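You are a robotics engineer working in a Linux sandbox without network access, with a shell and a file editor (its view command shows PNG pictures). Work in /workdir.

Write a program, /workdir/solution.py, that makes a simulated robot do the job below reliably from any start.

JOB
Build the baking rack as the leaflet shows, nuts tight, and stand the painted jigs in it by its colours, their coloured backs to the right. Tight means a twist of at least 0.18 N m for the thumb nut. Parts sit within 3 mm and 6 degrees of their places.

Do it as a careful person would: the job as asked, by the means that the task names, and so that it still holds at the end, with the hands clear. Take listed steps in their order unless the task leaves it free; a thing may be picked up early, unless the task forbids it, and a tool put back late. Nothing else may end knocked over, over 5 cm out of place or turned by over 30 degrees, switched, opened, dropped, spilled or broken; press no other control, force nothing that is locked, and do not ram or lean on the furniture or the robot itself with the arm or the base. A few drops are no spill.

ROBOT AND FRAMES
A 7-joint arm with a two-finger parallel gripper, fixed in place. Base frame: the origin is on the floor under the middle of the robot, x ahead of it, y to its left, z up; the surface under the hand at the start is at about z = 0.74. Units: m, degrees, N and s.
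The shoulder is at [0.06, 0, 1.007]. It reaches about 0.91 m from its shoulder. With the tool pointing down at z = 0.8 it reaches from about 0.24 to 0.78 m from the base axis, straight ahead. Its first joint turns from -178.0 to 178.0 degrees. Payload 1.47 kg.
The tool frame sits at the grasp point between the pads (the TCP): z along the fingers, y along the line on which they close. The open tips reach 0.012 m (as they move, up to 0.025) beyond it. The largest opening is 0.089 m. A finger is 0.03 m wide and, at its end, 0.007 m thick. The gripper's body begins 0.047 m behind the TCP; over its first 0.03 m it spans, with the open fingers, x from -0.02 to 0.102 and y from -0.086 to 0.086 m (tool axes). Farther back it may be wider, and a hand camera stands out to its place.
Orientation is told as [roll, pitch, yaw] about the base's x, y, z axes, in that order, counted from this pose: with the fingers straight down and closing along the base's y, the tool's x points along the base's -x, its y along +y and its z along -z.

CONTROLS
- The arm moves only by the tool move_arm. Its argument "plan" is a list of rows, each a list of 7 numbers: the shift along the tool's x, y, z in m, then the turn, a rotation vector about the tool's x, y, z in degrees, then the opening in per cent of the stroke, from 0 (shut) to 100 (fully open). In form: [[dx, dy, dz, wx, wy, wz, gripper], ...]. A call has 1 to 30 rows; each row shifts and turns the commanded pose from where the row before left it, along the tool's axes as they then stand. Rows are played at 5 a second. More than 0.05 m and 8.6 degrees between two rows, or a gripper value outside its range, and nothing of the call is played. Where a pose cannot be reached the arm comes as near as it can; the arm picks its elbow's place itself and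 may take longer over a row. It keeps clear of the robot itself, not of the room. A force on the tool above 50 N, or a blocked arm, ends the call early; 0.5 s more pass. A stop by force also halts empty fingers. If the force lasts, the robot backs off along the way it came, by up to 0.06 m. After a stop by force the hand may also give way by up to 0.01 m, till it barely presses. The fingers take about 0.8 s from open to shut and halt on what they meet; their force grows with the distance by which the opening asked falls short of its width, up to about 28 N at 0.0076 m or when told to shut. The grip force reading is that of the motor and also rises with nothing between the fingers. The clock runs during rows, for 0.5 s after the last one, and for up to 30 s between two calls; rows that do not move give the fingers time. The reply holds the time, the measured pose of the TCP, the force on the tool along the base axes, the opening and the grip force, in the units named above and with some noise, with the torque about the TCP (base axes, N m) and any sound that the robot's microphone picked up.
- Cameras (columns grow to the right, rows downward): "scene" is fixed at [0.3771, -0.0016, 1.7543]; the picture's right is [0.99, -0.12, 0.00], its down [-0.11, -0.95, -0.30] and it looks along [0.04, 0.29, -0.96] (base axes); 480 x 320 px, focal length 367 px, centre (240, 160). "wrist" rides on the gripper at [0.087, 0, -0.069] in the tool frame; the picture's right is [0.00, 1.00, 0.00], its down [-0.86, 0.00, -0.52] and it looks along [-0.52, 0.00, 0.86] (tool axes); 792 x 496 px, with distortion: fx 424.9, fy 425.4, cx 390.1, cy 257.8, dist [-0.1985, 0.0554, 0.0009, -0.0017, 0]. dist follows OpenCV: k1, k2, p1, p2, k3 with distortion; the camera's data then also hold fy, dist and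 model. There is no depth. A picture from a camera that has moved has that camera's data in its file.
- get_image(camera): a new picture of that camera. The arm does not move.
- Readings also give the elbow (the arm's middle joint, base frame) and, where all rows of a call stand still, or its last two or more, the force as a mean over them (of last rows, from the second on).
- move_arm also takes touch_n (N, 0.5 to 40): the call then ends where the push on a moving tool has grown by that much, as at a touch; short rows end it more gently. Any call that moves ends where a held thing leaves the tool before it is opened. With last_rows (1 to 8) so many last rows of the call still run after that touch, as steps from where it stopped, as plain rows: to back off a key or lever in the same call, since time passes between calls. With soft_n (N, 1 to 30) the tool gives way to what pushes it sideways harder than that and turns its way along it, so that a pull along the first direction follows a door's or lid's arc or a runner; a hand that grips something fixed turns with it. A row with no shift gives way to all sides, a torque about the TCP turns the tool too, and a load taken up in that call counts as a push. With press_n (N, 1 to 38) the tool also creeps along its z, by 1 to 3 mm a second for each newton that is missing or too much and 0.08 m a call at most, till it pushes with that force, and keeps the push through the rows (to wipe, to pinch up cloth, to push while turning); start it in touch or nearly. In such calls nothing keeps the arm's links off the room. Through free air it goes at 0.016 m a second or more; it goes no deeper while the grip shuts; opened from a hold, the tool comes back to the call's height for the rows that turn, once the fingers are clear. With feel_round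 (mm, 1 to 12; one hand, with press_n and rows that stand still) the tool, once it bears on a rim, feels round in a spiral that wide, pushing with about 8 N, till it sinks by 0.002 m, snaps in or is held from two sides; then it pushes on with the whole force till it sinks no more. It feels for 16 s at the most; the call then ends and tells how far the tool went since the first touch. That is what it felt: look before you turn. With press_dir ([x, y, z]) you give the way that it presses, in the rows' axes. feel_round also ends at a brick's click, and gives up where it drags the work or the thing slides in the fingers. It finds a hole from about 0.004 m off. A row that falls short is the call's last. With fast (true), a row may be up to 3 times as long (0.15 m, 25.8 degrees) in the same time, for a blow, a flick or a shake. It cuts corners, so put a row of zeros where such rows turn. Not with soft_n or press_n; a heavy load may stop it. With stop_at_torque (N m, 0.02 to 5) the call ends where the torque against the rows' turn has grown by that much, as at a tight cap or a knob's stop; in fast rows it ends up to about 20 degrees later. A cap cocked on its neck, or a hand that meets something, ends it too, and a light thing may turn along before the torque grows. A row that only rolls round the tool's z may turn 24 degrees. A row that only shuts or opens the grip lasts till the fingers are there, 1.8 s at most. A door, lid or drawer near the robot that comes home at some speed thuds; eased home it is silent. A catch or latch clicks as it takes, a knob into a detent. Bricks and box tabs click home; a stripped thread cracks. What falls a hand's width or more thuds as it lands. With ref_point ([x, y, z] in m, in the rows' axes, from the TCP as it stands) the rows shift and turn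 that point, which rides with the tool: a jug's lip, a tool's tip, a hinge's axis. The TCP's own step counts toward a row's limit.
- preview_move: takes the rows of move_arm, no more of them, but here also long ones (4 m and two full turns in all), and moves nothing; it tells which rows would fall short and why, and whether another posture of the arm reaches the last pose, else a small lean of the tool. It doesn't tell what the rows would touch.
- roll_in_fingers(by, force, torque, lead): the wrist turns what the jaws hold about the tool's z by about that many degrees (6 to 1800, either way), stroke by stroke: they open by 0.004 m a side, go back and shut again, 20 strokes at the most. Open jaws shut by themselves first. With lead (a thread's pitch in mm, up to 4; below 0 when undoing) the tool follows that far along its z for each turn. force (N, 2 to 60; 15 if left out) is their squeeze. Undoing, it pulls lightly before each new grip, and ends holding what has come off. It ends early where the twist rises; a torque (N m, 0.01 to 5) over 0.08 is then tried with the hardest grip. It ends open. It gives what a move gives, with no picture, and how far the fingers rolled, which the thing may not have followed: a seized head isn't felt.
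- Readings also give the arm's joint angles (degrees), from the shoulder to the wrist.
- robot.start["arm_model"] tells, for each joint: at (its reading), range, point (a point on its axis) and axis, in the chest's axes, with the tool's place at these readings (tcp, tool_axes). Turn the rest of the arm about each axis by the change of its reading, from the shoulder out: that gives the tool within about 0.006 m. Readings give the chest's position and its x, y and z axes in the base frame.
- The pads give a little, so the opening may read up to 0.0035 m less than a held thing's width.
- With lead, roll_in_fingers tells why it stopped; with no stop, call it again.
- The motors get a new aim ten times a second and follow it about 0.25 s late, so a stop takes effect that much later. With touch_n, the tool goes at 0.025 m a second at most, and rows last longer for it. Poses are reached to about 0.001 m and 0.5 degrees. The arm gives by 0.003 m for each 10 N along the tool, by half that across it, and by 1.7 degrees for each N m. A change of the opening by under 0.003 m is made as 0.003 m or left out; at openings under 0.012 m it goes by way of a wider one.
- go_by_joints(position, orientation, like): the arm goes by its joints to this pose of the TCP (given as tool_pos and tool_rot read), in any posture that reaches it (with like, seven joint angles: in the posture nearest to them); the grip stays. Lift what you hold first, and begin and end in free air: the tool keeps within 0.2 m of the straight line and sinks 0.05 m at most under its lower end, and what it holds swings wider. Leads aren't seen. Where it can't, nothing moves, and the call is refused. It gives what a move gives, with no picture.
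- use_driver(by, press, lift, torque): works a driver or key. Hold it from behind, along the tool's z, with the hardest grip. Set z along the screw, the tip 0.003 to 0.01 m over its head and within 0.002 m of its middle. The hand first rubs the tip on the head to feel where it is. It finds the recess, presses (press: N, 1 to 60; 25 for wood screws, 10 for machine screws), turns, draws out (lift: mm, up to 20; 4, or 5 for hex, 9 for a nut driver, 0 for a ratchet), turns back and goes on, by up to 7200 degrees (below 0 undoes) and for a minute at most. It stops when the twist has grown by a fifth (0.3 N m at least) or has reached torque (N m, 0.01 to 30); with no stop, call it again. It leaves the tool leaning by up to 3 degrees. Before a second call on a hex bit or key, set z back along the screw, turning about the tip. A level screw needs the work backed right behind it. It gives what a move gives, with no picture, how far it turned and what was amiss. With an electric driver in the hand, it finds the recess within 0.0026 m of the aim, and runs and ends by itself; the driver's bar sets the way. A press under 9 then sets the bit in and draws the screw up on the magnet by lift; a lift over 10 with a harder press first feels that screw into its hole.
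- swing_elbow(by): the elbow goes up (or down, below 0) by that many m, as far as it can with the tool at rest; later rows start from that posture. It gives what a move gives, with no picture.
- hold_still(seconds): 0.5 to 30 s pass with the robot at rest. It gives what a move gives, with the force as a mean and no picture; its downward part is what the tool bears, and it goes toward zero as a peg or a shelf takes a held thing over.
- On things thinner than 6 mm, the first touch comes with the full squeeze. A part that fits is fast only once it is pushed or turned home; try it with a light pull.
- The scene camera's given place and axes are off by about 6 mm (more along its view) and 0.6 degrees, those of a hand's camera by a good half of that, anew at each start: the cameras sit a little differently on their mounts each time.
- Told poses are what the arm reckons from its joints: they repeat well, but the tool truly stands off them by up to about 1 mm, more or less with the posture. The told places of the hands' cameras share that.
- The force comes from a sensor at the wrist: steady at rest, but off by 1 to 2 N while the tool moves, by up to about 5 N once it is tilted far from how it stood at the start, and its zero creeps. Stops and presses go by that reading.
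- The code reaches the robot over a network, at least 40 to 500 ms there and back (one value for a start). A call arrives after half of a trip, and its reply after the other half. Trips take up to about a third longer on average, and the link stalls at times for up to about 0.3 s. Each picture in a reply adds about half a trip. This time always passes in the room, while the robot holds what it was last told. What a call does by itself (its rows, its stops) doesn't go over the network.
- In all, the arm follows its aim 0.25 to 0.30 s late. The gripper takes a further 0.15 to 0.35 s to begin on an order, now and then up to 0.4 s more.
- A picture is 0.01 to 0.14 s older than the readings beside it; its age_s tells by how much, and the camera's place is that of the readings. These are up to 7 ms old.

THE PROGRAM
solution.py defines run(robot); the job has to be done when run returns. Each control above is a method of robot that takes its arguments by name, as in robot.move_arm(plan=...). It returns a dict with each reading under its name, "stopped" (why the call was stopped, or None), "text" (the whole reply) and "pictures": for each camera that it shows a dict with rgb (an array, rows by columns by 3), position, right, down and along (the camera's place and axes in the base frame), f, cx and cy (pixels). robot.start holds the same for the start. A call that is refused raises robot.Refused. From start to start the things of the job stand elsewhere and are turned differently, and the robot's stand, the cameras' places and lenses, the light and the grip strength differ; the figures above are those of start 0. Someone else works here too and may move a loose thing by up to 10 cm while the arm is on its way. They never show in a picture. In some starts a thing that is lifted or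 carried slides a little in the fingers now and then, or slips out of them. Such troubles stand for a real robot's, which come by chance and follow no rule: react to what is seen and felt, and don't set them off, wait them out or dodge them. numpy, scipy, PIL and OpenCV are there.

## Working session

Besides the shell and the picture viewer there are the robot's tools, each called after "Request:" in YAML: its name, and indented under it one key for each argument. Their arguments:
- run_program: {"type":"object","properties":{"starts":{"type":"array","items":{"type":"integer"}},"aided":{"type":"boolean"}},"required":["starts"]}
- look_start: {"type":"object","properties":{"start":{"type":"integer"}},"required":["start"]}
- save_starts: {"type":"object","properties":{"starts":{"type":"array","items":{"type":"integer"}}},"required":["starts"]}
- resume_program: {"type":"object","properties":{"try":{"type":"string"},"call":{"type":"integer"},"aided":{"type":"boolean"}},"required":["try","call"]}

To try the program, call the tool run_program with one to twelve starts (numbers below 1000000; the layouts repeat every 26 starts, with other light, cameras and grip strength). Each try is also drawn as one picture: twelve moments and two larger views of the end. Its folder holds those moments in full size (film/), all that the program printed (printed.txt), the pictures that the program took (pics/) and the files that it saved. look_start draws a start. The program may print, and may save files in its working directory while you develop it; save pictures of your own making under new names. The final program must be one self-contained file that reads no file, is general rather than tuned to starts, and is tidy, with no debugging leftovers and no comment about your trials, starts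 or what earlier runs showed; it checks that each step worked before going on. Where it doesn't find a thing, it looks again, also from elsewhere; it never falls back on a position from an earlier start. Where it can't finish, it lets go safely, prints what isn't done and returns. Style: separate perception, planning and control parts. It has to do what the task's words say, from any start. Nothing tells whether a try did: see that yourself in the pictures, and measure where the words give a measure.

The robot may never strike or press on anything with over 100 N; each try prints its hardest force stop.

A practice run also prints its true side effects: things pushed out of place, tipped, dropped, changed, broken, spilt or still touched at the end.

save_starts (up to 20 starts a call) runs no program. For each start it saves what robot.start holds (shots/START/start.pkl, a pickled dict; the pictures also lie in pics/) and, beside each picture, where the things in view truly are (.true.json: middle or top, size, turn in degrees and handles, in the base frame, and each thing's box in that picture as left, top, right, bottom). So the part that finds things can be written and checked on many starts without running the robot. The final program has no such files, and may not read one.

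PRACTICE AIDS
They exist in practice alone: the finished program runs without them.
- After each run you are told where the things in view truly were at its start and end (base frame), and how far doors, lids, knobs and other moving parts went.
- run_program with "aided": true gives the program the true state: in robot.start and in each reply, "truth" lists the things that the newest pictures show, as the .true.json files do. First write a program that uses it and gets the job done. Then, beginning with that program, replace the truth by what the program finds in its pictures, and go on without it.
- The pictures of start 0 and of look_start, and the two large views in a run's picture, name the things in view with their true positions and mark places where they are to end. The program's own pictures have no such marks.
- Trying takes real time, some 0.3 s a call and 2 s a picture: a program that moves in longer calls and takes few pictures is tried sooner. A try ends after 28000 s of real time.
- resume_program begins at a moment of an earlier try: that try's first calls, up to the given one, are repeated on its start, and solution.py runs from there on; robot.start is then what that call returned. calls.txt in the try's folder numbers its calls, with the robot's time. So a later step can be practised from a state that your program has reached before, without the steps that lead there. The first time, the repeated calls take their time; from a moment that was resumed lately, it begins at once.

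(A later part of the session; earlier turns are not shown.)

```bash
cd /workdir; cat src/55_grasps.py
```

```text
# ======================================================================================
# Planning: grasps, transfers and drags
# ======================================================================================

# Where the part's point may lie on the pads: across them and back from their tips, in millimetres.
PAD_POINTS = np.array([(0, 12), (0, 8), (0, 6.2), (0, 5), (0, 4)] + [
    (side * across, back) for across, back in ((6, 8), (9, 5.5), (10.5, 4.3), (11.6, 3.3), (8, 3.5))
    for side in (1, -1)])

# How much more than a part's width the fingers open, the room around them in millimetres, the cost.
FINGER_ROOM = ((4.5 * MM, 0, 2.2), (9 * MM, 0, 0.7), (9 * MM, 3, 0.0))


@dataclass
class Grasp:
    hold: np.ndarray          # the tool's pose in the frame of the part
    width: float              # of the part between the pads
    cost: float = 0.0
    square: bool = False      # along the part's axis, which passes through the TCP
    family: tuple = ()        # grasps of one family differ only by a symmetry of the part
    carried: np.ndarray = None    # the hold once the part has settled between the shut fingers

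    def __post_init__(self):
        if self.carried is None:
            self.carried = self.hold


def is_upright(thing):
    return thing.pose[2, 2] > 0.9


def settled(thing, hold):
    """The hold after the fingers have shut. A lying jig spins so that its back goes down."""
    if thing.shape is JIG and by_the_edges(hold):
        return on_facet(hold, 1 if thing.pose[2, 1] > 0 else -1)
    return hold


def pinches(thing):
    """The ways to pinch a part: its point between the pads, the line on which they close, the
    direction of the fingers at no lean, its width there, and a name."""
    shape, up = thing.shape, thing.pose[2, :3]
    if shape is BAR:
        return [(np.array([x, 0, 19]) * MM, side * Y, -Z, BAR_WIDTH * MM, (x, side))
                for x in (0, 15, -15, 30, -30, 45, -45) for side in (1, -1)]
    if shape is JIG:
        ways = []
        for name, point, across, ahead, width in (
                ("flanks", JIG_HEAD, Y, -JIG_IN_SLOT[2, :3], JIG_THICKNESS * MM),
                ("edges", JIG_EDGES[:3, 3], JIG_EDGES[:3, 0], -JIG_EDGES[:3, 2], 21.5 * MM)):
            if abs(across @ up) < 0.6 and not is_upright(thing):
                across = unit(across - (across @ up) * up)
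            along = axes_from(across, ahead)[:, 0]
            ways += [(point, side * across, along, width, (name, side)) for side in (1, -1)]
        return ways
    first = heading(up) + 90 if abs(up[2]) < 0.9999 else 0
    if shape is NUT:
        points, width = [(2.7, -1)], NUT_WIDTH
    else:
        heights = (shape.length / 2 - 6, 0) if shape is SHORT_SPACER else (17, 8, 0)
        points, width = [(end * height, -end) for height in heights for end in (1, -1)], SPACER_WIDTH
    return [(height * MM * Z, direction(first + turn), way * Z, width * MM, (height, way))
            for height, way in points for turn in range(0, 360, 15)]


def tilt_cost(drop):
    """The cost of a hand whose fingers point down by this share of their length."""
    tilt = np.degrees(np.arccos(np.clip(drop, -1, 1)))
    return np.where(tilt < 93, 0.6 * (tilt / 45) ** 2, np.inf)


def all_grasps(thing, terrain):
    """The grasps of a part at which the fingertips have room."""
    grasps = []
    across, back = PAD_POINTS.T
    pad_costs = 0.25 * np.maximum(0, 8 - np.minimum(back, 15 - abs(across))) + 0.03 * abs(across) - 0.02 * back
    leans = {BAR: (0,), NUT: range(-165, 181, 15)}.get(thing.shape, range(-105, 106, 15))
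    for point, closing, ahead, width, name in pinches(thing):
        slope = np.degrees(abs(np.arcsin(np.clip(thing.pose[2, :3] @ closing, -1, 1))))
        if slope > 40:
            continue
        spots = np.column_stack([across * MM, 0 * across, fingertip(width) - back * MM])
        cost = slope / 15 + (abs(point[0]) / 0.02 if thing.shape is BAR else 0)
        for lean in leans:
            along = rot(closing, lean) @ ahead
            drop = -thing.pose[2, :3] @ along
            if drop < 0.1:
                continue
            holds = np.tile(pose(np.column_stack([np.cross(closing, along), closing, along])), (len(spots), 1, 1))
            holds[:, :3, 3] = point - spots @ holds[0, :3, :3].T
            gaps = terrain.gaps(thing.pose @ holds, hand_between(width, width).corners, terrain.fine)
            costs = pad_costs + cost + tilt_cost(drop)
            spin = settled(thing, holds[0]) @ inverse(holds[0])
            grasps += [Grasp(holds[k], width, costs[k], lean == 0 and across[k] == 0, (name, lean, k),
                             spin @ holds[k]) for k in np.flatnonzero(gaps > 0)]
    return grasps


def way_out(tool):
    """The direction nearest to straight up in which the open fingers slide off a part."""
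    return unit(Z - tool[:3, 1] * tool[2, 1])


@dataclass
class Goal:
    """A pose for a part. It begins to go onto its studs or into its slot `depth` above that pose."""
    offset: np.ndarray        # the pose, in the frame of the base if there is one
    cost: float = 0.0
    base: Thing = None        # what it goes onto or into, other than the table
    depth: float = 0.0
    final: bool = False

    @property
    def pose(self):
        return self.base.pose @ self.offset if self.base else self.offset


@dataclass
class Transfer:
    part: Thing
    grasp: Grasp
    pick: Station
    goal: Goal
    place: Station
    cost: float
    choices: list             # the goals from which the goal was chosen


@dataclass
class Slide:
    """The hand slides a thing over the table: in a grasp, or else under the shut fingers."""
    part: Thing
    grasp: Grasp
    pick: Station
    end: np.ndarray           # the tool's pose at the end
    cost: float


@dataclass
class Tightening:
    """The hand grips a nut that is already on its stud, and runs it down."""
    part: Thing
    grasp: Grasp
    pick: Station
    goal: Goal
    cost: float = 0.0


class SlideMap:
    """The ways along which a part can be dragged. It turns only where something swings its tail round."""

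    CELL, HALF, TURNS = 0.005, 38, np.arange(-105, 106, 15)

    def __init__(self, part, terrain, on_table):
        self.centre, ground = part.centre, terrain.height_at(part.centre)
        steps = np.arange(-self.HALF, self.HALF + 1) * self.CELL
        self.shifts = np.dstack([*np.meshgrid(steps, steps), np.zeros((len(steps),) * 2)])
        skin = part.skin[np.argsort(part.skin[:, 2])]
        skin = skin[np.unique(np.round(skin[:, :2] / (3 * MM)), axis=0, return_index=True)[1]]
        spots = self.centre + self.shifts
        self.hits = hits = np.array([
            (terrain.height_at(spots[:, :, None] + (skin - self.centre) @ rot(Z, turn).T)
             > np.maximum(skin[:, 2], ground) + MM).sum(axis=2) for turn in self.TURNS])
        nodes = np.arange(hits.size).reshape(hits.shape)
        self.start = nodes[len(self.TURNS) // 2, self.HALF, self.HALF]
        step_up = terrain.height_at(spots) - ground
        passable = ((hits <= hits.flat[self.start] + 1) & (step_up < 3 * MM) & (step_up > -0.015)
                    & (on_table(spots) | (np.linalg.norm(self.shifts, axis=2) < 0.02) & ~on_table(self.centre)))
        froms, links = nodes[1:-1, 1:-1, 1:-1].ravel(), []
        for down, right, swing in itertools.product((-1, 0, 1), repeat=3):
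            ahead = froms + down * len(steps) + right
            tos = ahead + swing * len(steps) ** 2
            usable = passable.flat[tos] & ((swing == 0) | (hits.flat[ahead] > hits.flat[tos] + 1)
                                           & (hits.flat[ahead] > hits.flat[froms]) & (part.shape is JIG))
            efforts = np.hypot(down, right) * self.CELL * (15 + 3 * hits.flat[tos]) + 0.4 * abs(swing) + 1e-6
            links.append((efforts[usable], froms[usable], tos[usable]))
        efforts, froms, tos = map(np.concatenate, zip(*links))
        self.efforts, self.before = dijkstra(csr_matrix((efforts, (froms, tos)), (hits.size,) * 2),
                                             indices=self.start, return_predecessors=True)

    def ends(self, count):
        """Some of the nodes at which the part lies free, the nearest first."""
        _, rows, columns = np.indices(self.hits.shape)
        efforts = np.where((self.hits == 0) & (rows % 2 == 0) & (columns % 2 == 0),
                           self.efforts.reshape(self.hits.shape), np.inf).ravel()
        nodes = np.argsort(efforts)[:count]
        return nodes[np.isfinite(efforts[nodes])]

    def shift(self, node):
        return self.shifts[np.unravel_index(node, self.hits.shape)[1:]]

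    def motion(self, node):
        turn = self.TURNS[node // self.hits[0].size]
        return pose(rot(Z, turn), self.centre + self.shift(node)) @ pose(p=-self.centre)

    def first_leg(self, node):
        """The longest straight shift that keeps close to the way to this node."""
        way = [node]
        while way[-1] != self.start:
            way.append(self.before[way[-1]])
        way = self.shift(np.array(way))
        return next(end for k, end in enumerate(way)
                    if np.linalg.norm(np.cross(way[k:], unit(end)), axis=1).max() < 6 * MM)


class Planner:
    """Plans how to move one part among the other things."""

    def __init__(self, kinematics, part, others, table):
        self.part = part
        self.reach = Reach(kinematics, others, table)
        self.terrain = self.reach.terrain

    def grasps(self):
        grasps = all_grasps(self.part, self.terrain)
        for grasp in grasps:
            grasp.cost += self.tried(self.part.pose @ grasp.hold)
        return grasps

    def tried(self, tool):
        """The cost of coming at the part once more in a way that has failed."""
        return sum(1.5 * (np.abs(tool - failed)[:3, :3].max() < 0.2) for failed in self.part.failed_picks)

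    def room(self, tools, width):
        """For each pose of the tool: the cost of its want of room, and how far the fingers open."""
        costs, openings = np.full(len(tools), np.inf), np.zeros(len(tools))
        left = np.arange(len(tools))
        for play, margin, cost in FINGER_ROOM:
            left = left[self.terrain.clears(tools[left], hand_between(width, width + play, margin))]
            costs[left], openings[left] = cost, width + play
        return costs, openings

    def loaded_hand(self, grasp):
        return hand_between(grasp.width, grasp.width).holding(apply(inverse(grasp.carried), self.part.shape.skin))

    def station(self, tool, grasp, limit=np.inf):
        """The station at which the fingers take or leave the part, if it costs less than `limit`."""
        (cost,), (opening,) = self.room(tool[None], grasp.width)
        if cost >= limit or not self.reach.kinematics.postures_near(tool):
            return None
        station = self.reach.station(tool, self.loaded_hand(grasp))
        if station:
            station.cost, station.opening = station.cost + cost, opening
        return station if station and station.cost < limit else None

    def square_pick(self, limit):
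        """A grasp along the part's axis that costs less than `limit`, and its station; else None."""
        for grasp in sorted(self.grasps, key=lambda grasp: grasp.cost):
            if grasp.square and (station := self.station(self.part.pose @ grasp.hold, grasp, limit - grasp.cost)):
                return grasp, station
        return None

    def easy_to_take(self):
        """Whether the part stands upright with room for a plain grasp from above."""
        rising = self.part.pose[2, 2]
        return (rising if self.part.shape in (NUT, JIG) else abs(rising)) > 0.98 and self.square_pick(1.5)

    def placing(self, grasp, goals, limit=np.inf):
        """The best of the goals for the part in this grasp, and its station; None if none will do."""
        tools = np.array([goal.pose for goal in goals]).reshape(-1, 4, 4) @ grasp.carried
        costs = [goal.cost for goal in goals] + tilt_cost(-tools[:, 2, 2]) + 3 * np.abs(tools[:, 2, 1])
        usable = np.flatnonzero(costs < limit)
        usable = usable[self.terrain.gaps(tools[usable], hand_between(grasp.width, grasp.width).corners,
                                          self.terrain.fine) > 0]
        best, count = None, 0
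        for k in usable[np.argsort(costs[usable], kind="stable")]:
            if costs[k] >= limit - 0.1 or count >= 12:
                break
            station = self.station(tools[k], grasp, limit - costs[k])
            if station:
                station.cost += costs[k]
                best, limit = (goals[k], station), station.cost
            count += best is not None
        return best

    def transfer(self, goals, square=False, limit=12.0):
        """The cheapest transfer to one of the goals; None if none costs less than `limit`."""
        grasps = [grasp for grasp in self.grasps if grasp.square or not square]
        if not grasps or not goals:
            return None
        kinds = np.unique(np.round([[*goal.pose[2, :3], goal.cost] for goal in goals], 2), axis=0)
        drops = -np.array([grasp.carried[:3, 2] for grasp in grasps]) @ kinds[:, :3].T
        rest = (tilt_cost(drops) + kinds[:, 3]).min(axis=1)
        best, placings, count = None, {}, 0
        for k in np.argsort(rest + [grasp.cost for grasp in grasps], kind="stable"):
            grasp = grasps[k]
            if grasp.cost + rest[k] >= limit - 0.15 or count >= 40:
                break
            if grasp.family in placings:
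                rest[k] = placings[grasp.family][1].cost if placings[grasp.family] else np.inf
            if grasp.cost + rest[k] >= limit:
                continue
            pick = self.station(self.part.pose @ grasp.hold, grasp, limit - grasp.cost - rest[k])
            if not pick:
                continue
            if grasp.family not in placings:
                placings[grasp.family] = self.placing(grasp, goals, limit - grasp.cost)
            count += best is not None
            if placings[grasp.family]:
                goal, place = placings[grasp.family]
                if grasp.cost + pick.cost + place.cost < limit:
                    limit = grasp.cost + pick.cost + place.cost
                    spin = inverse(goal.pose) @ place.tool @ inverse(grasp.carried)
                    goal = replace(goal, offset=goal.offset @ spin)
                    best = Transfer(self.part, grasp, pick, goal, place, limit, goals)
        return best

    def presses(self):
        """The poses in which the shut fingers bear on the top of the part, and their costs."""
        skin = self.part.skin
        near = skin[np.linalg.norm((skin - self.part.centre)[:, :2], axis=1) < 8 * MM]
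        top = near[near[:, 2] > near[:, 2].max() - 0.4 * MM].mean(axis=0)
        bearings = [(np.eye(3), (x, y), 0.06 * abs(x) + 0.15 * abs(y)) for x in (0, 7, -7, 11, -11) for y in (0, 4, -4)]
        for lean in (15, -15, 30, -30, 45, -45):
            side = np.sign(lean)
            bearings += [(rot(Y, lean), (-15 * side, 0), 1 + abs(lean) / 60),
                         (rot(X, lean), (0, 7.6 * side), 1.3 + abs(lean) / 60)]
        tools, costs = [], []
        for (lean, spot, cost), yaw in itertools.product(bearings, range(0, 360, 15)):
            axes = rot(Z, yaw) @ TOOL_DOWN @ lean
            tools.append(pose(axes, top - axes @ (spot[0] * MM, spot[1] * MM, fingertip(0))))
            costs.append(cost + self.tried(tools[-1]))
        tools, costs = np.array(tools), np.array(costs)
        usable = self.terrain.clears(tools, hand_between(0, 0)) & (self.reach.overstretch(tools) < 0.02)
        return tools[usable], costs[usable] + ~self.terrain.clears(tools[usable], hand_between(0, 0, 3))

    def awkwardness(self, motions):
        """How hard the part is to pinch after each of the motions."""
        bare = all_grasps(self.part, Terrain([], self.terrain.height_at(self.part.centre), np.zeros(3)))
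        if not bare:
            bare = [Grasp(inverse(self.part.pose) @ pose(TOOL_DOWN, self.part.centre + 0.03 * Z), 0.03)]
        samples = {grasp.family[:2]: grasp for grasp in sorted(bare, key=lambda grasp: -grasp.cost)}
        costs = []
        for grasp in sorted(samples.values(), key=lambda grasp: grasp.cost)[:14]:
            tools = motions @ self.part.pose @ grasp.hold
            costs.append(np.minimum(self.room(tools, grasp.width)[0], 6) + 100 * self.reach.overstretch(tools))
        return np.min(costs, axis=0) + 2 * np.minimum(costs, 2).mean(axis=0)

    def drag(self, on_table):
        """The next straight drag on the best way to where the part is easier to pinch, or None."""
        tools, press_costs = self.presses()
        if not len(tools):
            return None
        slides, hand = SlideMap(self.part, self.terrain, on_table), hand_between(0, 0)
        ends = slides.ends(1500)
        here, *there = self.awkwardness(np.array([np.eye(4), *map(slides.motion, ends)]))
        costs = np.where(np.array(there) < here - 0.5, there + slides.efforts[ends], np.inf)
        station = functools.lru_cache(None)(lambda press: self.reach.station(tools[press], hand))
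        best, limit, legs = None, np.inf, []
        for k in np.argsort(costs)[:400]:
            leg = slides.first_leg(ends[k]) if costs[k] < limit else 0 * Z
            if any(distance(leg, other) < 0.012 for other in legs) or not leg.any():
                continue
            legs.append(leg)
            left, shares = np.arange(len(tools)), np.zeros(len(tools))
            for share in np.linspace(0, 1, int(np.linalg.norm(leg) / 0.006) + 2)[1:]:
                left = left[self.terrain.clears(pose(p=share * leg) @ tools[left], hand)]
                shares[left] = share
            totals = costs[k] + press_costs + 4 * (1 - shares)
            totals[(shares < 1) & (shares * np.linalg.norm(leg) < 0.02)] = np.inf
            for press in np.argsort(totals)[:40]:
                if totals[press] >= limit:
                    break
                end = shifted(tools[press], shares[press] * leg)
                if station(press) and totals[press] + station(press).cost < limit and self.reach.follows(
                        station(press), end, hand):
                    limit = totals[press] + station(press).cost
                    best = Slide(self.part, None, station(press), end, limit)
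        return best
```

```bash
cd /workdir; cat src/70_worker.py src/80_job.py src/65_looking.py
```

```text
# ======================================================================================
# Control: handling the parts
# ======================================================================================

def unmoved(part, planned):
    """Whether the part is near enough to the pose for which a move was planned."""
    turned = (turn_between(part.pose, planned) / 1.5 if part.shape is JIG
              else turn_between(part.pose, planned) * 4 if part.shape is BAR
              else angle_between(part.pose[:3, 2], planned[:3, 2]))
    return distance(part.centre, replace(part, pose=planned).centre) < 3 * MM and turned < 8


class Worker(Scout):
    """Carries out single moves. Each one ends with the hand empty and at the travel height."""

    NUT_TORQUE = 0.28         # N m, well over the 0.18 that counts as tight
    THREAD_PITCH = 1.0        # in millimetres
    DRAG_FORCE = 4.0
    STUD_PROBES = [(0, 0), (0, 1.8), (0, -1.8), (1.8, 0), (-1.8, 0), (1.8, 1.8), (-1.8, -1.8)]    # in millimetres
    SLOT_PROBES = [(0, 0), (0, 2), (0, -2), (0, 3.8), (0, -3.8)]

    def lower(self, tool, force=5.0, slowly=0.006, via=(), step=0.002):
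        """Goes to the pose, feeling for a touch and slowly at the end. Tells how far it stopped short."""
        arm = self.arm
        if distance(arm.aim[:3, 3], tool[:3, 3]) > slowly + 2 * MM:
            back = unit((arm.aim, *via)[-1][:3, 3] - tool[:3, 3])
            arm.move(*via, shifted(tool, slowly * back), step=0.015, touch_n=max(force, 6))
        else:
            arm.stopped = None
        if slowly and not arm.stopped:
            arm.move(tool, step=step, touch_n=force)
        self.check_hold()
        return distance(arm.tool[:3, 3], tool[:3, 3]) if arm.stopped else 0.0

    def check_hold(self):
        if self.held and self.arm.width < 6 * MM:
            raise Trouble(f"the {self.held.name} slipped out of the fingers")

    def approach(self, move):
        """Brings the fingers to just over the part. Gives the tool's pose as the newest pictures have it."""
        arm, scene, part, station = self.arm, self.scene, move.part, move.pick
        planned = part.pose
        if arm.opening < FULL_OPENING:
            arm.set_opening(FULL_OPENING)
        self.travel(station, self.reach())
        self.confirm(part, planned)
        arm.set_opening(station.opening)
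        over = shifted(station.tool, 0.025 * way_out(station.tool) + 0.012 * Z)
        if self.lower(over, slowly=0):
            part.failed_picks.append(station.tool)
            raise Trouble(f"something is in the way of the {part.name}")
        self.confirm(part, planned)
        anchor = JIG_HEAD if part.shape is JIG else inverse(planned)[:3] @ station.tool @ (0, 0, 0.015, 1)
        shift = apply(part.pose, anchor) - apply(planned, anchor)
        turn = rotvec(part.pose[:3, :3] @ planned[:3, :3].T)[2] * (abs(planned[2, 2]) < 0.9 or part.shape is BAR)
        swivel = pose(p=apply(planned, anchor)) @ pose(rot(Z, np.degrees(turn))) @ pose(p=-apply(planned, anchor))
        return shifted(swivel @ station.tool, shift * (1, 1, 0) + max(shift[2], 0) * Z)

    def confirm(self, part, planned):
        """Takes a picture and raises Stale if the plan no longer fits what it shows."""
        changed = self.scene.update([self.picture()])
        if changed or part not in self.scene.things or part.quality < 0.15 or not unmoved(part, planned):
            raise Stale(planned[:3, 3])

    def grip(self, move):
        arm, part = self.arm, move.part
        tool = self.approach(move)
        if self.lower(tool, 4, via=[shifted(tool, 0.025 * way_out(tool))]) > 3.5 * MM:
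            part.failed_picks.append(tool)
            raise Trouble(f"the fingers met something beside the {part.name}")
        arm.set_opening(0)
        if abs(arm.width - move.grasp.width) > (5 if part.shape is JIG else 3.5) * MM:
            part.failed_picks.append(tool)
            arm.set_opening(move.pick.opening)
            raise Trouble(f"the fingers missed the {part.name}")
        off = (inverse(tool) @ arm.tool)[:3, 3] * (1, 0, 1)
        return move.grasp.carried @ pose(p=off)

    def let_go(self, opening):
        arm = self.arm
        arm.set_opening(opening)
        if self.held:
            self.held.pose, self.held.views = arm.tool @ inverse(self.hold), []
        self.held = None
        arm.move(shifted(arm.aim, 0.03 * way_out(arm.aim)), step=0.008)
        self.rise()

    def carry_out(self, move):
        if isinstance(move, Transfer):
            self.transfer(move)
        elif isinstance(move, Tightening):
            self.grip(move)
            self.tighten(move.part, move.goal.pose)
            self.let_go(self.arm.opening)
            self.look_at(move.part.centre, span=0.17)
        elif move.grasp:
            self.pull(move)
        else:
            self.drag(move)

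    # ---- sliding

    def drag(self, move):
        arm, part = self.arm, move.part
        tool = self.approach(move)
        arm.rest(3)
        press = {"press_n": max(1.0, self.DRAG_FORCE + arm.force[2]), "press_dir": (-arm.tool[2, :3]).tolist()}
        part.handled += 0.25
        if not self.lower(shifted(tool, -5 * MM * Z), 2, 0.013) or arm.tool[2, 3] > tool[2, 3] + 7 * MM:
            part.failed_picks.append(tool)
            raise Trouble(f"the fingers did not come to bear on the {part.name}")
        arm.rest(4, **press)
        before, shift = part.centre, move.end[:3, 3] - move.pick.tool[:3, 3]
        arm.move(shifted(arm.aim, shift), step=0.004, **press)
        part.pose, part.views = shifted(part.pose, (arm.tool[:3, 3] - tool[:3, 3]) * (1, 1, 0)), []
        self.rise()
        self.look_at(part.centre)
        if distance(part.centre, before) < 0.4 * np.linalg.norm(shift):
            part.failed_picks.append(tool)

    def pull(self, move):
        arm, stand = self.arm, self.scene.stand
        stand.handled += 1
        self.grip(move)
        start = arm.tool
        arm.move(move.end, step=0.003, touch_n=20)
        self.scene.move_large(stand, level(arm.tool @ inverse(start) @ stand.pose, stand.pose[2, 3]))
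        self.let_go(move.pick.opening)
        self.look_at(stand.centre, span=0.3)

    # ---- carrying

    def transfer(self, move):
        arm, part = self.arm, move.part
        self.hold = self.grip(move)
        self.held = part
        part.handled += 1
        arm.move(shifted(arm.aim, 0.03 * Z), step=0.005, touch_n=12)
        self.check_hold()
        if arm.stopped:
            part.failed_picks.append(move.pick.tool)
            self.let_go(move.pick.opening)
            raise Trouble(f"the {part.name} is caught on something")
        self.rise()
        self.look_at_held()
        goal = self.deliver(move.grasp.width, [move.goal], move.choices)
        if goal is None:
            raise Trouble(f"the {part.name} would not go into its place")
        self.look_at(part.centre, span=0.17)

    def look_at_held(self):
        self.check_hold()
        view = self.picture()
        self.hold, self.held.quality = find_hold(view, self.held.shape, self.hold)
        self.held.pose = view.tool @ inverse(self.hold)
        self.scene.update([view], self.held)

    def deliver(self, width, *choices, attempts=4):
        """Takes the held part to the best goal that the first workable choice offers and leaves it."""
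        part = self.held
        for attempt in range(attempts):
            planner = Planner(self.arm.kinematics, part, self.scene.others(part), self.scene.table)
            grasp = Grasp(self.hold, width)
            placings = (planner.placing(grasp, goals) for goals in choices)
            goal, station = next(filter(None, placings), (None, None))
            if goal is None:
                return None
            try:
                self.travel(station, planner.reach)
            except NoWay:
                continue
            self.check_hold()
            if not self.lower(shifted(station.tool, (goal.depth + 0.014) * Z), slowly=0):
                self.look_at_held()
                tool = goal.pose @ self.hold
                if distance(tool[:3, 3], station.tool[:3, 3]) < 5 * MM and turn_between(tool, station.tool) < 10:
                    if self.seat(goal, tool, attempt > 1):
                        self.leave_at(goal, station.opening)
                        return goal
                    if part.shape is JIG and by_the_edges(self.hold):
                        self.hold = on_facet(self.hold, -facet_of(self.hold))
            self.rise()
            self.look_at_held()
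        return None

    def leave_at(self, goal, opening):
        part = self.held
        if goal.final and part.shape is NUT:
            self.tighten(part, goal.pose)
        self.let_go(max(opening, self.arm.opening))
        if goal.base:
            part.pose = goal.pose @ (inverse(JIG_ENTERING) @ JIG_IN_SLOT if part.shape is JIG else np.eye(4))

    def seat(self, goal, tool, widely):
        """Lowers the held part to its goal. Tells whether it may be let go."""
        if goal.base is None:
            return self.lower(shifted(tool, -MM * Z), 3) < 8 * MM
        if self.held.shape is JIG:
            return any(self.probe(goal, tool, spot, goal.depth - 10 * MM, goal.depth - 8 * MM, 3.5)
                       and self.lower(self.over(goal, tool, spot, 0), 4, goal.depth) < 7.5 * MM
                       for spot in self.SLOT_PROBES[:5 if widely else 3])
        if self.held.shape is NUT:
            return any(self.probe(goal, tool, spot, THREAD_START - 3 * MM, (THREAD_START + goal.depth) / 2, 2.5)
                       for spot in self.STUD_PROBES)
        return self.onto_studs(goal, tool)

    @staticmethod
    def over(goal, tool, spot, height):
        return shifted(tool, goal.pose[:3, :3] @ (spot[0] * MM, spot[1] * MM, 0) * (1, 1, 0) + height * Z)

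    def probe(self, goal, tool, spot, lowest, entered, force):
        """Feels for the way in at a spot beside the aim. Tells whether the part came lower than `entered`."""
        arm, clear = self.arm, self.over(goal, tool, spot, goal.depth + 3 * MM)
        arm.move(shifted(arm.aim, (clear[2, 3] - arm.aim[2, 3]) * Z), clear, step=0.005, touch_n=8)
        self.lower(self.over(goal, tool, spot, lowest), force, goal.depth + 3 * MM, step=0.0012)
        return arm.tool[2, 3] - tool[2, 3] < entered

    def onto_studs(self, goal, tool):
        arm = self.arm
        arm.move(shifted(tool, (goal.depth + 4 * MM) * Z), step=0.005, touch_n=5)
        if self.lower(shifted(tool, (goal.depth - 7 * MM) * Z), 5, 0.012) > 2.5 * MM:
            arm.rest(3, press_n=5, feel_round=3, press_dir=(-arm.tool[2, :3]).tolist())
            self.check_hold()
            if arm.tool[2, 3] - tool[2, 3] > goal.depth - 2 * MM:
                return False
        self.lower(shifted(arm.aim, (tool[2, 3] + 0.5 * MM - arm.aim[2, 3]) * Z), 7, 0.004)
        return arm.tool[2, 3] - tool[2, 3] < goal.depth - 7 * MM

    def tighten(self, nut, seat):
        """Runs the nut down its stud until it takes the torque. The hand is round the nut."""
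        arm = self.arm
        square = pose(axes_from(-Z, arm.tool[:3, 0]), (*seat[:2, 3], arm.tool[2, 3]))
        if distance(square[:3, 3], arm.tool[:3, 3]) > 2.5 * MM or turn_between(square, arm.tool) > 2.5:
            arm.set_opening((NUT_WIDTH + 9) * MM)
            arm.move(square, step=0.002)
            arm.set_opening(0)
        arm.rest(3, press_n=4)
        self.held = None
        for _ in range(4):
            arm.call("roll_in_fingers", by=1080, force=15, torque=self.NUT_TORQUE, lead=self.THREAD_PITCH)
            arm.opening = arm.width
            if arm.stopped or arm.tool[2, 3] < square[2, 3] - THREAD_START - 2.5 * MM:
                break
        nut.tight = "torque asked for" in (arm.stopped or "")
        nut.pose, nut.views = seat, []

    def recover(self):
        """After a mishap: sets down what the hand holds, clears off and looks at what is where."""
        arm, scene = self.arm, self.scene
        spot = np.append(arm.tool[:2, 3], scene.table)
        if self.held and arm.width > 6 * MM:
            part = self.held
            self.rise()
            self.held.pose = arm.tool @ inverse(self.hold)
            planner = Planner(arm.kinematics, part, scene.others(part), scene.table)
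            if self.deliver(round(arm.width, 3), table_goals(scene, planner)) is None:
                self.lower(shifted(arm.aim, (scene.table - self.hand().lowest(arm.aim)) * Z), 3)
                self.let_go(arm.width + 9 * MM)
            spot = part.centre
        elif self.held:
            scene.things.remove(self.held)
            self.held = None
        self.rise()
        self.look_at(spot, 3, 0.25)
# ======================================================================================
# The job
# ======================================================================================

class Job:
    MOVES_PER_PLACE = 14

    def __init__(self, robot):
        self.worker = Worker(robot)
        self.scene, self.steps = self.worker.scene, leaflet_steps()
        self.moves = {place: 0 for step in self.steps for place in step}
        self.strategy, self.searches = None, 0

    def do(self):
        self.worker.first_survey()
        self.strategy = Strategy(self.worker.arm.kinematics, self.scene, self.steps)
        for _ in range(3):
            for step in self.steps:
                if not self.complete(step) and step[0].shape is not JIG:
                    return
            if self.check_rack():
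                return

    def complete(self, step):
        while True:
            self.take_stock(step)
            places = [place for place in step if not place.part and self.moves[place] < self.MOVES_PER_PLACE]
            if not places:
                return all(place.part for place in step)
            place = self.strategy.next_place(places)
            self.moves[place] += 1
            try:
                self.work_toward(place)
            except Stale as stale:
                self.moves[place] -= 0.5
                self.safely(self.worker.rise)
                self.safely(self.worker.look_at, stale.spot, 2, 0.22)
            except Trouble as trouble:
                print(f"{place.name}: {trouble}")
                self.safely(self.worker.recover)

    def safely(self, action, *arguments):
        try:
            action(*arguments)
        except Trouble as trouble:
            print(f"while sorting that out: {trouble}")
            self.worker.recover()

    def work_toward(self, place):
        if self.scene.missing() > self.scene.lost or not any(map(place.takes, self.scene.things)):
            self.search()
        move = self.strategy.next_move(place)
        if move:
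            self.worker.carry_out(move)
            return
        self.moves[place] += 3
        for part in list(filter(place.takes, self.scene.things)):
            self.worker.look_at(part.centre, 3, 0.17)
        print(f"{place.name}: no move was found")

    def search(self):
        """Looks the whole work area over for missing parts, from other points each time."""
        self.searches += 1
        self.scene.update(self.worker.sweep(0.03 * np.sin(2.4 * self.searches), 1))
        self.scene.lost = self.scene.missing()

    def take_stock(self, step):
        """Counts the parts that have been seen to sit at places of this step as built in."""
        for place in step:
            for part in filter(place.takes, self.scene.things):
                if (not place.part and part.views and misfit(part, place, self.scene.stand) < 1
                        and (part.shape is not NUT or part.tight)):
                    place.part, part.built_in = part, True
                    part.pose = seated(part, place, self.scene.stand)

    def check_rack(self):
        """Looks the finished rack over. Tells whether all jigs still stand in their places."""
        rows = [step for step in self.steps if step[0].shape is JIG]
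        for place in itertools.chain(*rows):
            if place.part:
                place.part.built_in, place.part = False, None
        self.worker.look_at(self.scene.stand.centre + 0.07 * Z, 4, 0.2)
        for row in rows:
            self.take_stock(row)
        return all(place.part for place in itertools.chain(*rows))

    def leave(self):
        """Lets go, takes the hand clear and tells what is not done."""
        if self.worker.held:
            self.safely(self.worker.recover)
        self.worker.rise()
        undone = [place.name for step in self.steps for place in step if not place.part]
        print("Not done: " + ", ".join(undone) if undone else "The rack is built and all jigs stand in it.")


def run(robot):
    job = Job(robot)
    try:
        job.do()
    except Trouble as trouble:
        print(f"Giving up: {trouble}")
    job.leave()
# ======================================================================================
# Control: travelling and looking
# ======================================================================================

class Scout:
    """Takes the hand about above the things, and keeps the scene up to date with its camera."""

    def __init__(self, robot):
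        self.robot, self.arm = robot, Arm(robot)
        self.camera = WristCamera(robot.start)
        self.scene = Scene(self.camera, self.arm.kinematics.shoulder)
        self.held, self.hold = None, None         # the part in the fingers, the tool's pose in its frame

    def picture(self):
        return View(self.camera, self.robot.get_image(camera="wrist")["pictures"]["wrist"])

    def reach(self):
        return Reach(self.arm.kinematics, self.scene.others(self.held), self.scene.table)

    def hand(self):
        width = round(self.arm.width, 3)
        hand = hand_between(width, width)
        return hand.holding(apply(inverse(self.hold), self.held.shape.skin)) if self.held else hand

    def rise(self):
        """Goes straight up to the travel height."""
        lack = self.scene.table + TRAVEL_HEIGHT - self.hand().lowest(self.arm.aim)
        if lack > 2 * MM:
            self.arm.move(shifted(self.arm.aim, lack * Z))

    def swing(self, posture, tool, splits=3):
        """Goes to a posture by the joints: in one go, else in parts, else by rows along the same way."""
        arm = self.arm
        try:
            arm.swing(posture, tool)
        except NoWay:
            middle = (arm.posture + posture) / 2
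            if splits:
                self.swing(middle, arm.kinematics.tool_at(middle), splits - 1)
                self.swing(posture, tool, splits - 1)
            else:
                arm.move(arm.kinematics.tool_at(middle), tool, step=0.015)
        if arm.stopped:
            raise Trouble(f"stopped on the way ({arm.stopped})")

    def travel(self, station, reach):
        arm = self.arm
        way = reach.route(arm.posture, station.posture, self.hand())
        if way:
            for posture in way[:-1]:
                self.swing(posture, arm.kinematics.tool_at(posture))
            self.swing(station.posture, station.above)
        if not way or distance(arm.tool[:3, 3], station.above[:3, 3]) > 5 * MM or turn_between(arm.tool, station.above) > 3:
            arm.kinematics.refused.append(station.posture)
            raise NoWay("there is no clear way for the arm")

    def views_of(self, target, count=2, span=0.2, headroom=TRAVEL_HEIGHT, earlier=(), near_side=False):
        """Pictures of the target from sides that differ from each other and from the earlier ones."""
        if self.arm.opening < FULL_OPENING:
            self.arm.set_opening(FULL_OPENING)
        reach, views = self.reach(), list(earlier)
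        blocks = Blocks(thing for thing in self.scene.things if distance(thing.centre, target) > 0.03)
        options = reach.viewpoints(self.camera.mount, target, span, headroom, blocks)
        if near_side:
            outward = unit((target - self.arm.kinematics.shoulder) * (1, 1, 0))
            options = [(back, station) for back, station in options if back @ outward < 0.2]

        def cost(option):
            back, station = option
            apart = min((angle_between(back, view.eye - target) for view in views), default=90)
            return station.cost + np.abs(station.posture - self.arm.posture).max() / 100 + max(0, 38 - apart) / 6

        while options and len(views) < len(earlier) + count:
            options.sort(key=cost)
            _, station = options.pop(0)
            try:
                self.travel(station, reach)
            except NoWay:
                continue
            views.append(self.picture())
        return views

    def look_at(self, target, count=2, span=0.2, earlier=()):
        self.scene.update(self.views_of(target, count, span, earlier=earlier))

    def spot(self, across, away):
        """A point on the table, from the stand along its edges: to the right and away from the robot."""
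        stand = self.scene.stand.pose
        side = np.sign(stand[:3, 1] @ (stand[:3, 3] - self.arm.kinematics.shoulder))
        return apply(stand, (side * across, side * away, 0))

    def high_views(self, targets):
        return [view for target in targets for view in self.views_of(target, 2, 0.4, 0.29, near_side=True)]

    def find_stand(self):
        """Looks from high up where the scene camera points and, failing that, all round."""
        overview, shoulder = self.robot.start["pictures"]["scene"], self.arm.kinematics.shoulder
        eye, along = np.array(overview["position"]), np.array(overview["along"])
        aim = eye + along * (self.scene.table - eye[2]) / along[2]
        for turn in (0, 30, -30, 65, -65, 100, -100):
            target = shoulder + rot(Z, turn) @ (aim - shoulder)
            views = self.high_views([target])
            calibrate(self.camera, views, [], (30, 20, 12, 6, 3))
            if self.scene.find_stand(views, target, 0.27):
                return views
        raise Trouble("the stand was not found")

    def first_survey(self):
        views = self.find_stand()
        views += self.high_views([self.spot(-0.15, 0.02), self.spot(0.33, 0.02)])
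        self.scene.find_furniture(views)
        views += self.sweep(0.0, 1)
        self.scene.find_furniture(views)
        self.scene.update(views)

    def sweep(self, offset, count):
        """Pictures of the whole work area."""
        across = np.linspace(-0.26, 0.29, 6) + offset
        spots = [(x, -0.15 + offset) for x in across] + [(x, 0.05 + offset) for x in across[::-1]]
        views = []
        for spot in spots:
            last = views[-1:]
            views += self.views_of(self.spot(*spot), count, 0.27, earlier=last)[len(last):]
        return views
```

```bash
cd /workdir; cat offplan.py dbg1.py plan_view.py; sed -E 's/ F1>3\/0\.[0-9]//g; s/\| j:[HS][0-9]+>[0-9]+\/[0-9.]+ //g' off3.log | cut -c1-1200
```

```text
import os;os.environ['OPENBLAS_NUM_THREADS']='1'
from sol import *
import pickle,time,sys
SH={'stand':STAND,'bar':BAR,'holder':HOLDER,'board':PEG_BOARD,'board2':OTHER_BOARD,'leaflet':LEAFLET,'short':SHORT_SPACER,'long':LONG_SPACER,'nut':NUT}
def load(i,f='/workdir/fit2.pkl'):
    A=pickle.load(open(f,'rb'))[i or 100]
    th=[Thing(SH.get(k,JIG),T.copy(),'' if k in SH else k) for k,T,sc in A if not(k=='nut' and sc<.45)]
    L=[t for t in th if t.shape is LEAFLET][0];th.append(Thing(LEAFLET,L.pose@pose(p=(.62,0,0))))
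    for t in th:
        if t.shape in SMALL_PARTS:
            if t.shape is not JIG and abs(t.pose[2,2])>.995: t.pose[:3,:3]=turn_onto(t.pose[:3,2],Z*np.sign(t.pose[2,2]))@t.pose[:3,:3]
            low=t.skin[:,2].min()-.74
            if low<.002: t.pose[2,3]-=low
    return th,Kinematics(pickle.load(open(f'/workdir/shots/{i}/start.pkl','rb')))
class Sc:
    table=.74
    def __init__(s,th,i): s.things=th;s.five=i==5;s.stand=s.all(STAND)[0];s.F=s.all(LEAFLET)[0].pose@pose(p=(.014-.095*(i==5),-.1243,0))
    def all(s,sh): return [t for t in s.things if t.shape is sh]
    def on_table(s,p): q=apply(inverse(s.F),p);return (q[...,0]>-.317-.095*s.five)&(q[...,1]>-.244)&(q[...,1]<.25)&(q[...,0]<.35)
    def others(s,*t): return [x for x in s.things if x not in t]
    def in_work_area(s,p): return apply(inverse(s.F),p)[...,0]<.345
    slots=Scene.slots
tilt=lambda T:round(np.degrees(np.arccos(-T[2,2]*.9999)))
def desc(p):
    if isinstance(p,Slide): return f"{'pull' if p.grasp else 'drag'}{distance(p.end[:3,3],p.pick.tool[:3,3])*1e3:.0f},{turn_between(p.end,p.pick.tool):.0f}/{p.cost:.1f}"
    return f"{'F' if p.goal.final else p.goal.base.shape.name[0].upper() if p.goal.base else 'T'}{tilt(p.pick.tool)}>{tilt(p.place.tool)}/{p.cost:.1f}"
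def swung(st,part,shift):
    "crude physics of a drag: the tail gives way"
    ter=st.planner(part).terrain;sk=thinned(part.skin,2*MM);c=part.centre;g=ter.height_at(c);a=0
    M=lambda s,a:pose(rot(Z,a),c+s*shift)@pose(p=-c)
    for s in np.linspace(0,1,int(np.linalg.norm(shift)/.002)+2):
        a=min((a,a+4,a-4),key=lambda b:(ter.height_at(apply(M(s,b),sk))>np.maximum(sk[:,2],g)+MM).sum()+1.5*(b!=a))
    return M(1,a)
if __name__=='__main__':
  for i in map(int,sys.argv[1:]):
    th,kin=load(i);sc=Sc(th,i);steps=leaflet_steps();st=Strategy(kin,sc,steps);t0=time.time();out=[];q=kin.home
    for step in steps:
        todo=list(step)
        while todo:
            pl=st.next_place(todo);todo.remove(pl);log=[]
            if not any(map(pl.takes,th)): out.append('none:'+pl.shape.name);pl.part=1;continue
            for n in range(12):
                m=st.next_move(pl)
                if not m: pickle.dump(([(t.name,t.pose,t.built_in) for t in th],pl.name),open(f'v/fail{i}.pkl','wb'));log.append('FAIL%s'%[(apply(inverse(sc.F),t.centre)*1e3).round().tolist() for t in filter(pl.takes,th)]);break
                log.append(('' if pl.takes(m.part) else '*')+desc(m));m.part.handled+=.25 if isinstance(m,Slide) and not m.grasp else 1
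                if isinstance(m,Slide):
                    M=m.end@inverse(m.pick.tool)
                    if not m.grasp: M=swung(st,m.part,M[:3,3])
                    for t in ([sc.stand]+[t for t in th if t.built_in] if m.grasp else [m.part]): t.pose=M@t.pose
                    if m.grasp: sc.stand.handled+=1;log[-1]+='>%.0f'%(st.overreach(sc.stand.pose)*1e3)
                    continue
                P=st.planner(m.part)
                for k,(a,b,h) in enumerate(((q,m.pick.posture,hand_between(.03,.03)),(m.pick.posture,m.place.posture,P.loaded_hand(m.grasp)))):
                    if not P.reach.route(a,b,h): log.append('NOROUTE%d'%(k+1));pickle.dump((P.reach,a,b,h),open(f'v/route{i}_{k}.pkl','wb'))
                q=m.place.posture;m.part.pose=m.goal.pose@(inverse(JIG_ENTERING)@JIG_IN_SLOT if m.part.shape is JIG and m.goal.base else np.eye(4))
                if m.goal.final: m.part.built_in=True;pl.part=m.part;break
            else: log.append('LOOP')
            if len(log)>1 or not m or m.cost>2.5: out.append(pl.shape.name[0]+':'+' '.join(log))
    print(i,'%.0fs'%(time.time()-t0),' | '.join(out),flush=True)
from offplan import *
import collections
def dbg(i,uv,fail=False):
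    th,kin=load(i)
    if fail:
        L,_=pickle.load(open(f'v/fail{i}.pkl','rb'))
        for t,(n,T,b) in zip(th,L): t.pose=T;t.built_in=b
    sc=Sc(th,i);steps=leaflet_steps();st=Strategy(kin,sc,steps)
    t=min(th,key=lambda t:np.linalg.norm(apply(inverse(sc.F),t.centre)[:2]*1e3-uv))
    print('==',i,t.name,(apply(inverse(sc.F),t.centre)*1e3).round(),'up',t.pose[2,:3].round(2),'low %.1f'%(t.skin[:,2].min()*1e3-740),'r %.3f'%distance(t.centre[:2],kin.shoulder[:2]),'q %.2f'%t.quality)
    P=st.planner(t);G=P.grasps;C=lambda G:dict(collections.Counter(str(g.family[0][0])[:2]+str(g.family[1]) for g in G))
    ok=[g for g in G if P.room((t.pose@g.hold)[None],g.width)[0][0]<9];print(' n',len(G),'room',C(ok))
    ok2=[g for g in ok if P.station(t.pose@g.hold,g)];print(' station',C(ok2))
    for name,goals in(('slot',slot_goals(sc,steps,t) if t.shape is JIG else []),('table',table_goals(sc,P))):
        m=P.transfer(goals,limit=30);print(' ',name,len(goals),m and (desc(m),m.grasp.family[:2],round(m.grasp.cost,1),round(m.pick.cost,1),round(m.place.cost,1)),end='')
    d=P.drag(sc.on_table);print(' shifts','presses',len(P.presses()[0]),'drag',d and (desc(d),(sc.F[:3,:3].T@(d.end-d.pick.tool)[:3,3]*1e3).round()[:2],tilt(d.end)))
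    return P,t,sc,st
if __name__=='__main__':
    for a in sys.argv[1:]:
        i,u,v=map(int,a.split(',')[:3]);dbg(i,np.array([u,v]),a.endswith('f'))
from offplan import *
def draw(th,F,extra=(),s=1.0,u=(-350,400),v=(-280,230)):
    im=np.full((int((v[1]-v[0])*s),int((u[1]-u[0])*s),3),(70,100,140),'u1')
    P=[];C=[]
    col={'blue':(255,80,0),'bronze':(30,90,200),'pink':(200,100,255),'green':(0,200,0)}
    for t in th:
        p=apply(inverse(F),t.skin)*1e3;p=p[p[:,2]<150];P.append(p);c=np.array(col.get(t.colour,(0,200,255) if 'spacer' in t.name else (255,255,0) if t.shape is NUT else (230,230,230)))
        C.append(c*(0.55+0.45*np.clip(p[:,2:]/40,0,1)) if t.shape not in SMALL_PARTS else np.tile(c,(len(p),1)))
    P=np.vstack(P);C=np.vstack(C);o=np.argsort(P[:,2]);P=P[o];C=C[o]
    for dx,dy in((0,0),(1,0),(0,1),(1,1)):
        x=((P[:,0]-u[0])*s).astype(int)+dx;y=((v[1]-P[:,1])*s).astype(int)+dy;ok=(x>=0)&(y>=0)&(x<im.shape[1])&(y<im.shape[0]);im[y[ok],x[ok]]=C[ok]
    for pts in extra:
        p=apply(inverse(F),pts)*1e3;cv2.polylines(im,[np.c_[(p[:,0]-u[0])*s,(v[1]-p[:,1])*s].astype('i4')],True,(0,0,255),1)
    return im
if __name__=='__main__':
    ims=[]
    for i in map(int,sys.argv[1:]):
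        th,kin=load(i);sc=Sc(th,i);im=draw(th,sc.F,[circle(.69,0,kin.shoulder[:2],200)],s=.62);cv2.putText(im,str(i),(5,20),0,.7,(255,255,255),2);ims.append(im)
    while len(ims)%3: ims.append(0*ims[0])
    cv2.imwrite('v/a.png',np.vstack([np.hstack(ims[k:k+3]) for k in range(0,len(ims),3)]))
24 92s b:*pull42,6/0.0>-1 F1>1/0.1 | n:T16>30/3.8 F1>1/-0.1 | j:drag61,0/14.7 drag5,0/14.0 drag14,0/14.5 drag11,0/15.2 drag14,0/15.7 drag10,0/16.1 drag15,0/17.0 drag14,0/17.2 FAIL[[-143.0, 63.0, 6.0]] | j:drag45,0/11.3 T1>5/9.0 H35>59/4.8 | j:drag58,0/12.5 H45>44/6.5
20 69s b:*pull35,0/0.0>-2 F1>1/0.0 | j:drag67,0/10.6 H30>59/5.3 | j:drag70,0/14.0 T17>10/9.7 H50>44/5.7
```

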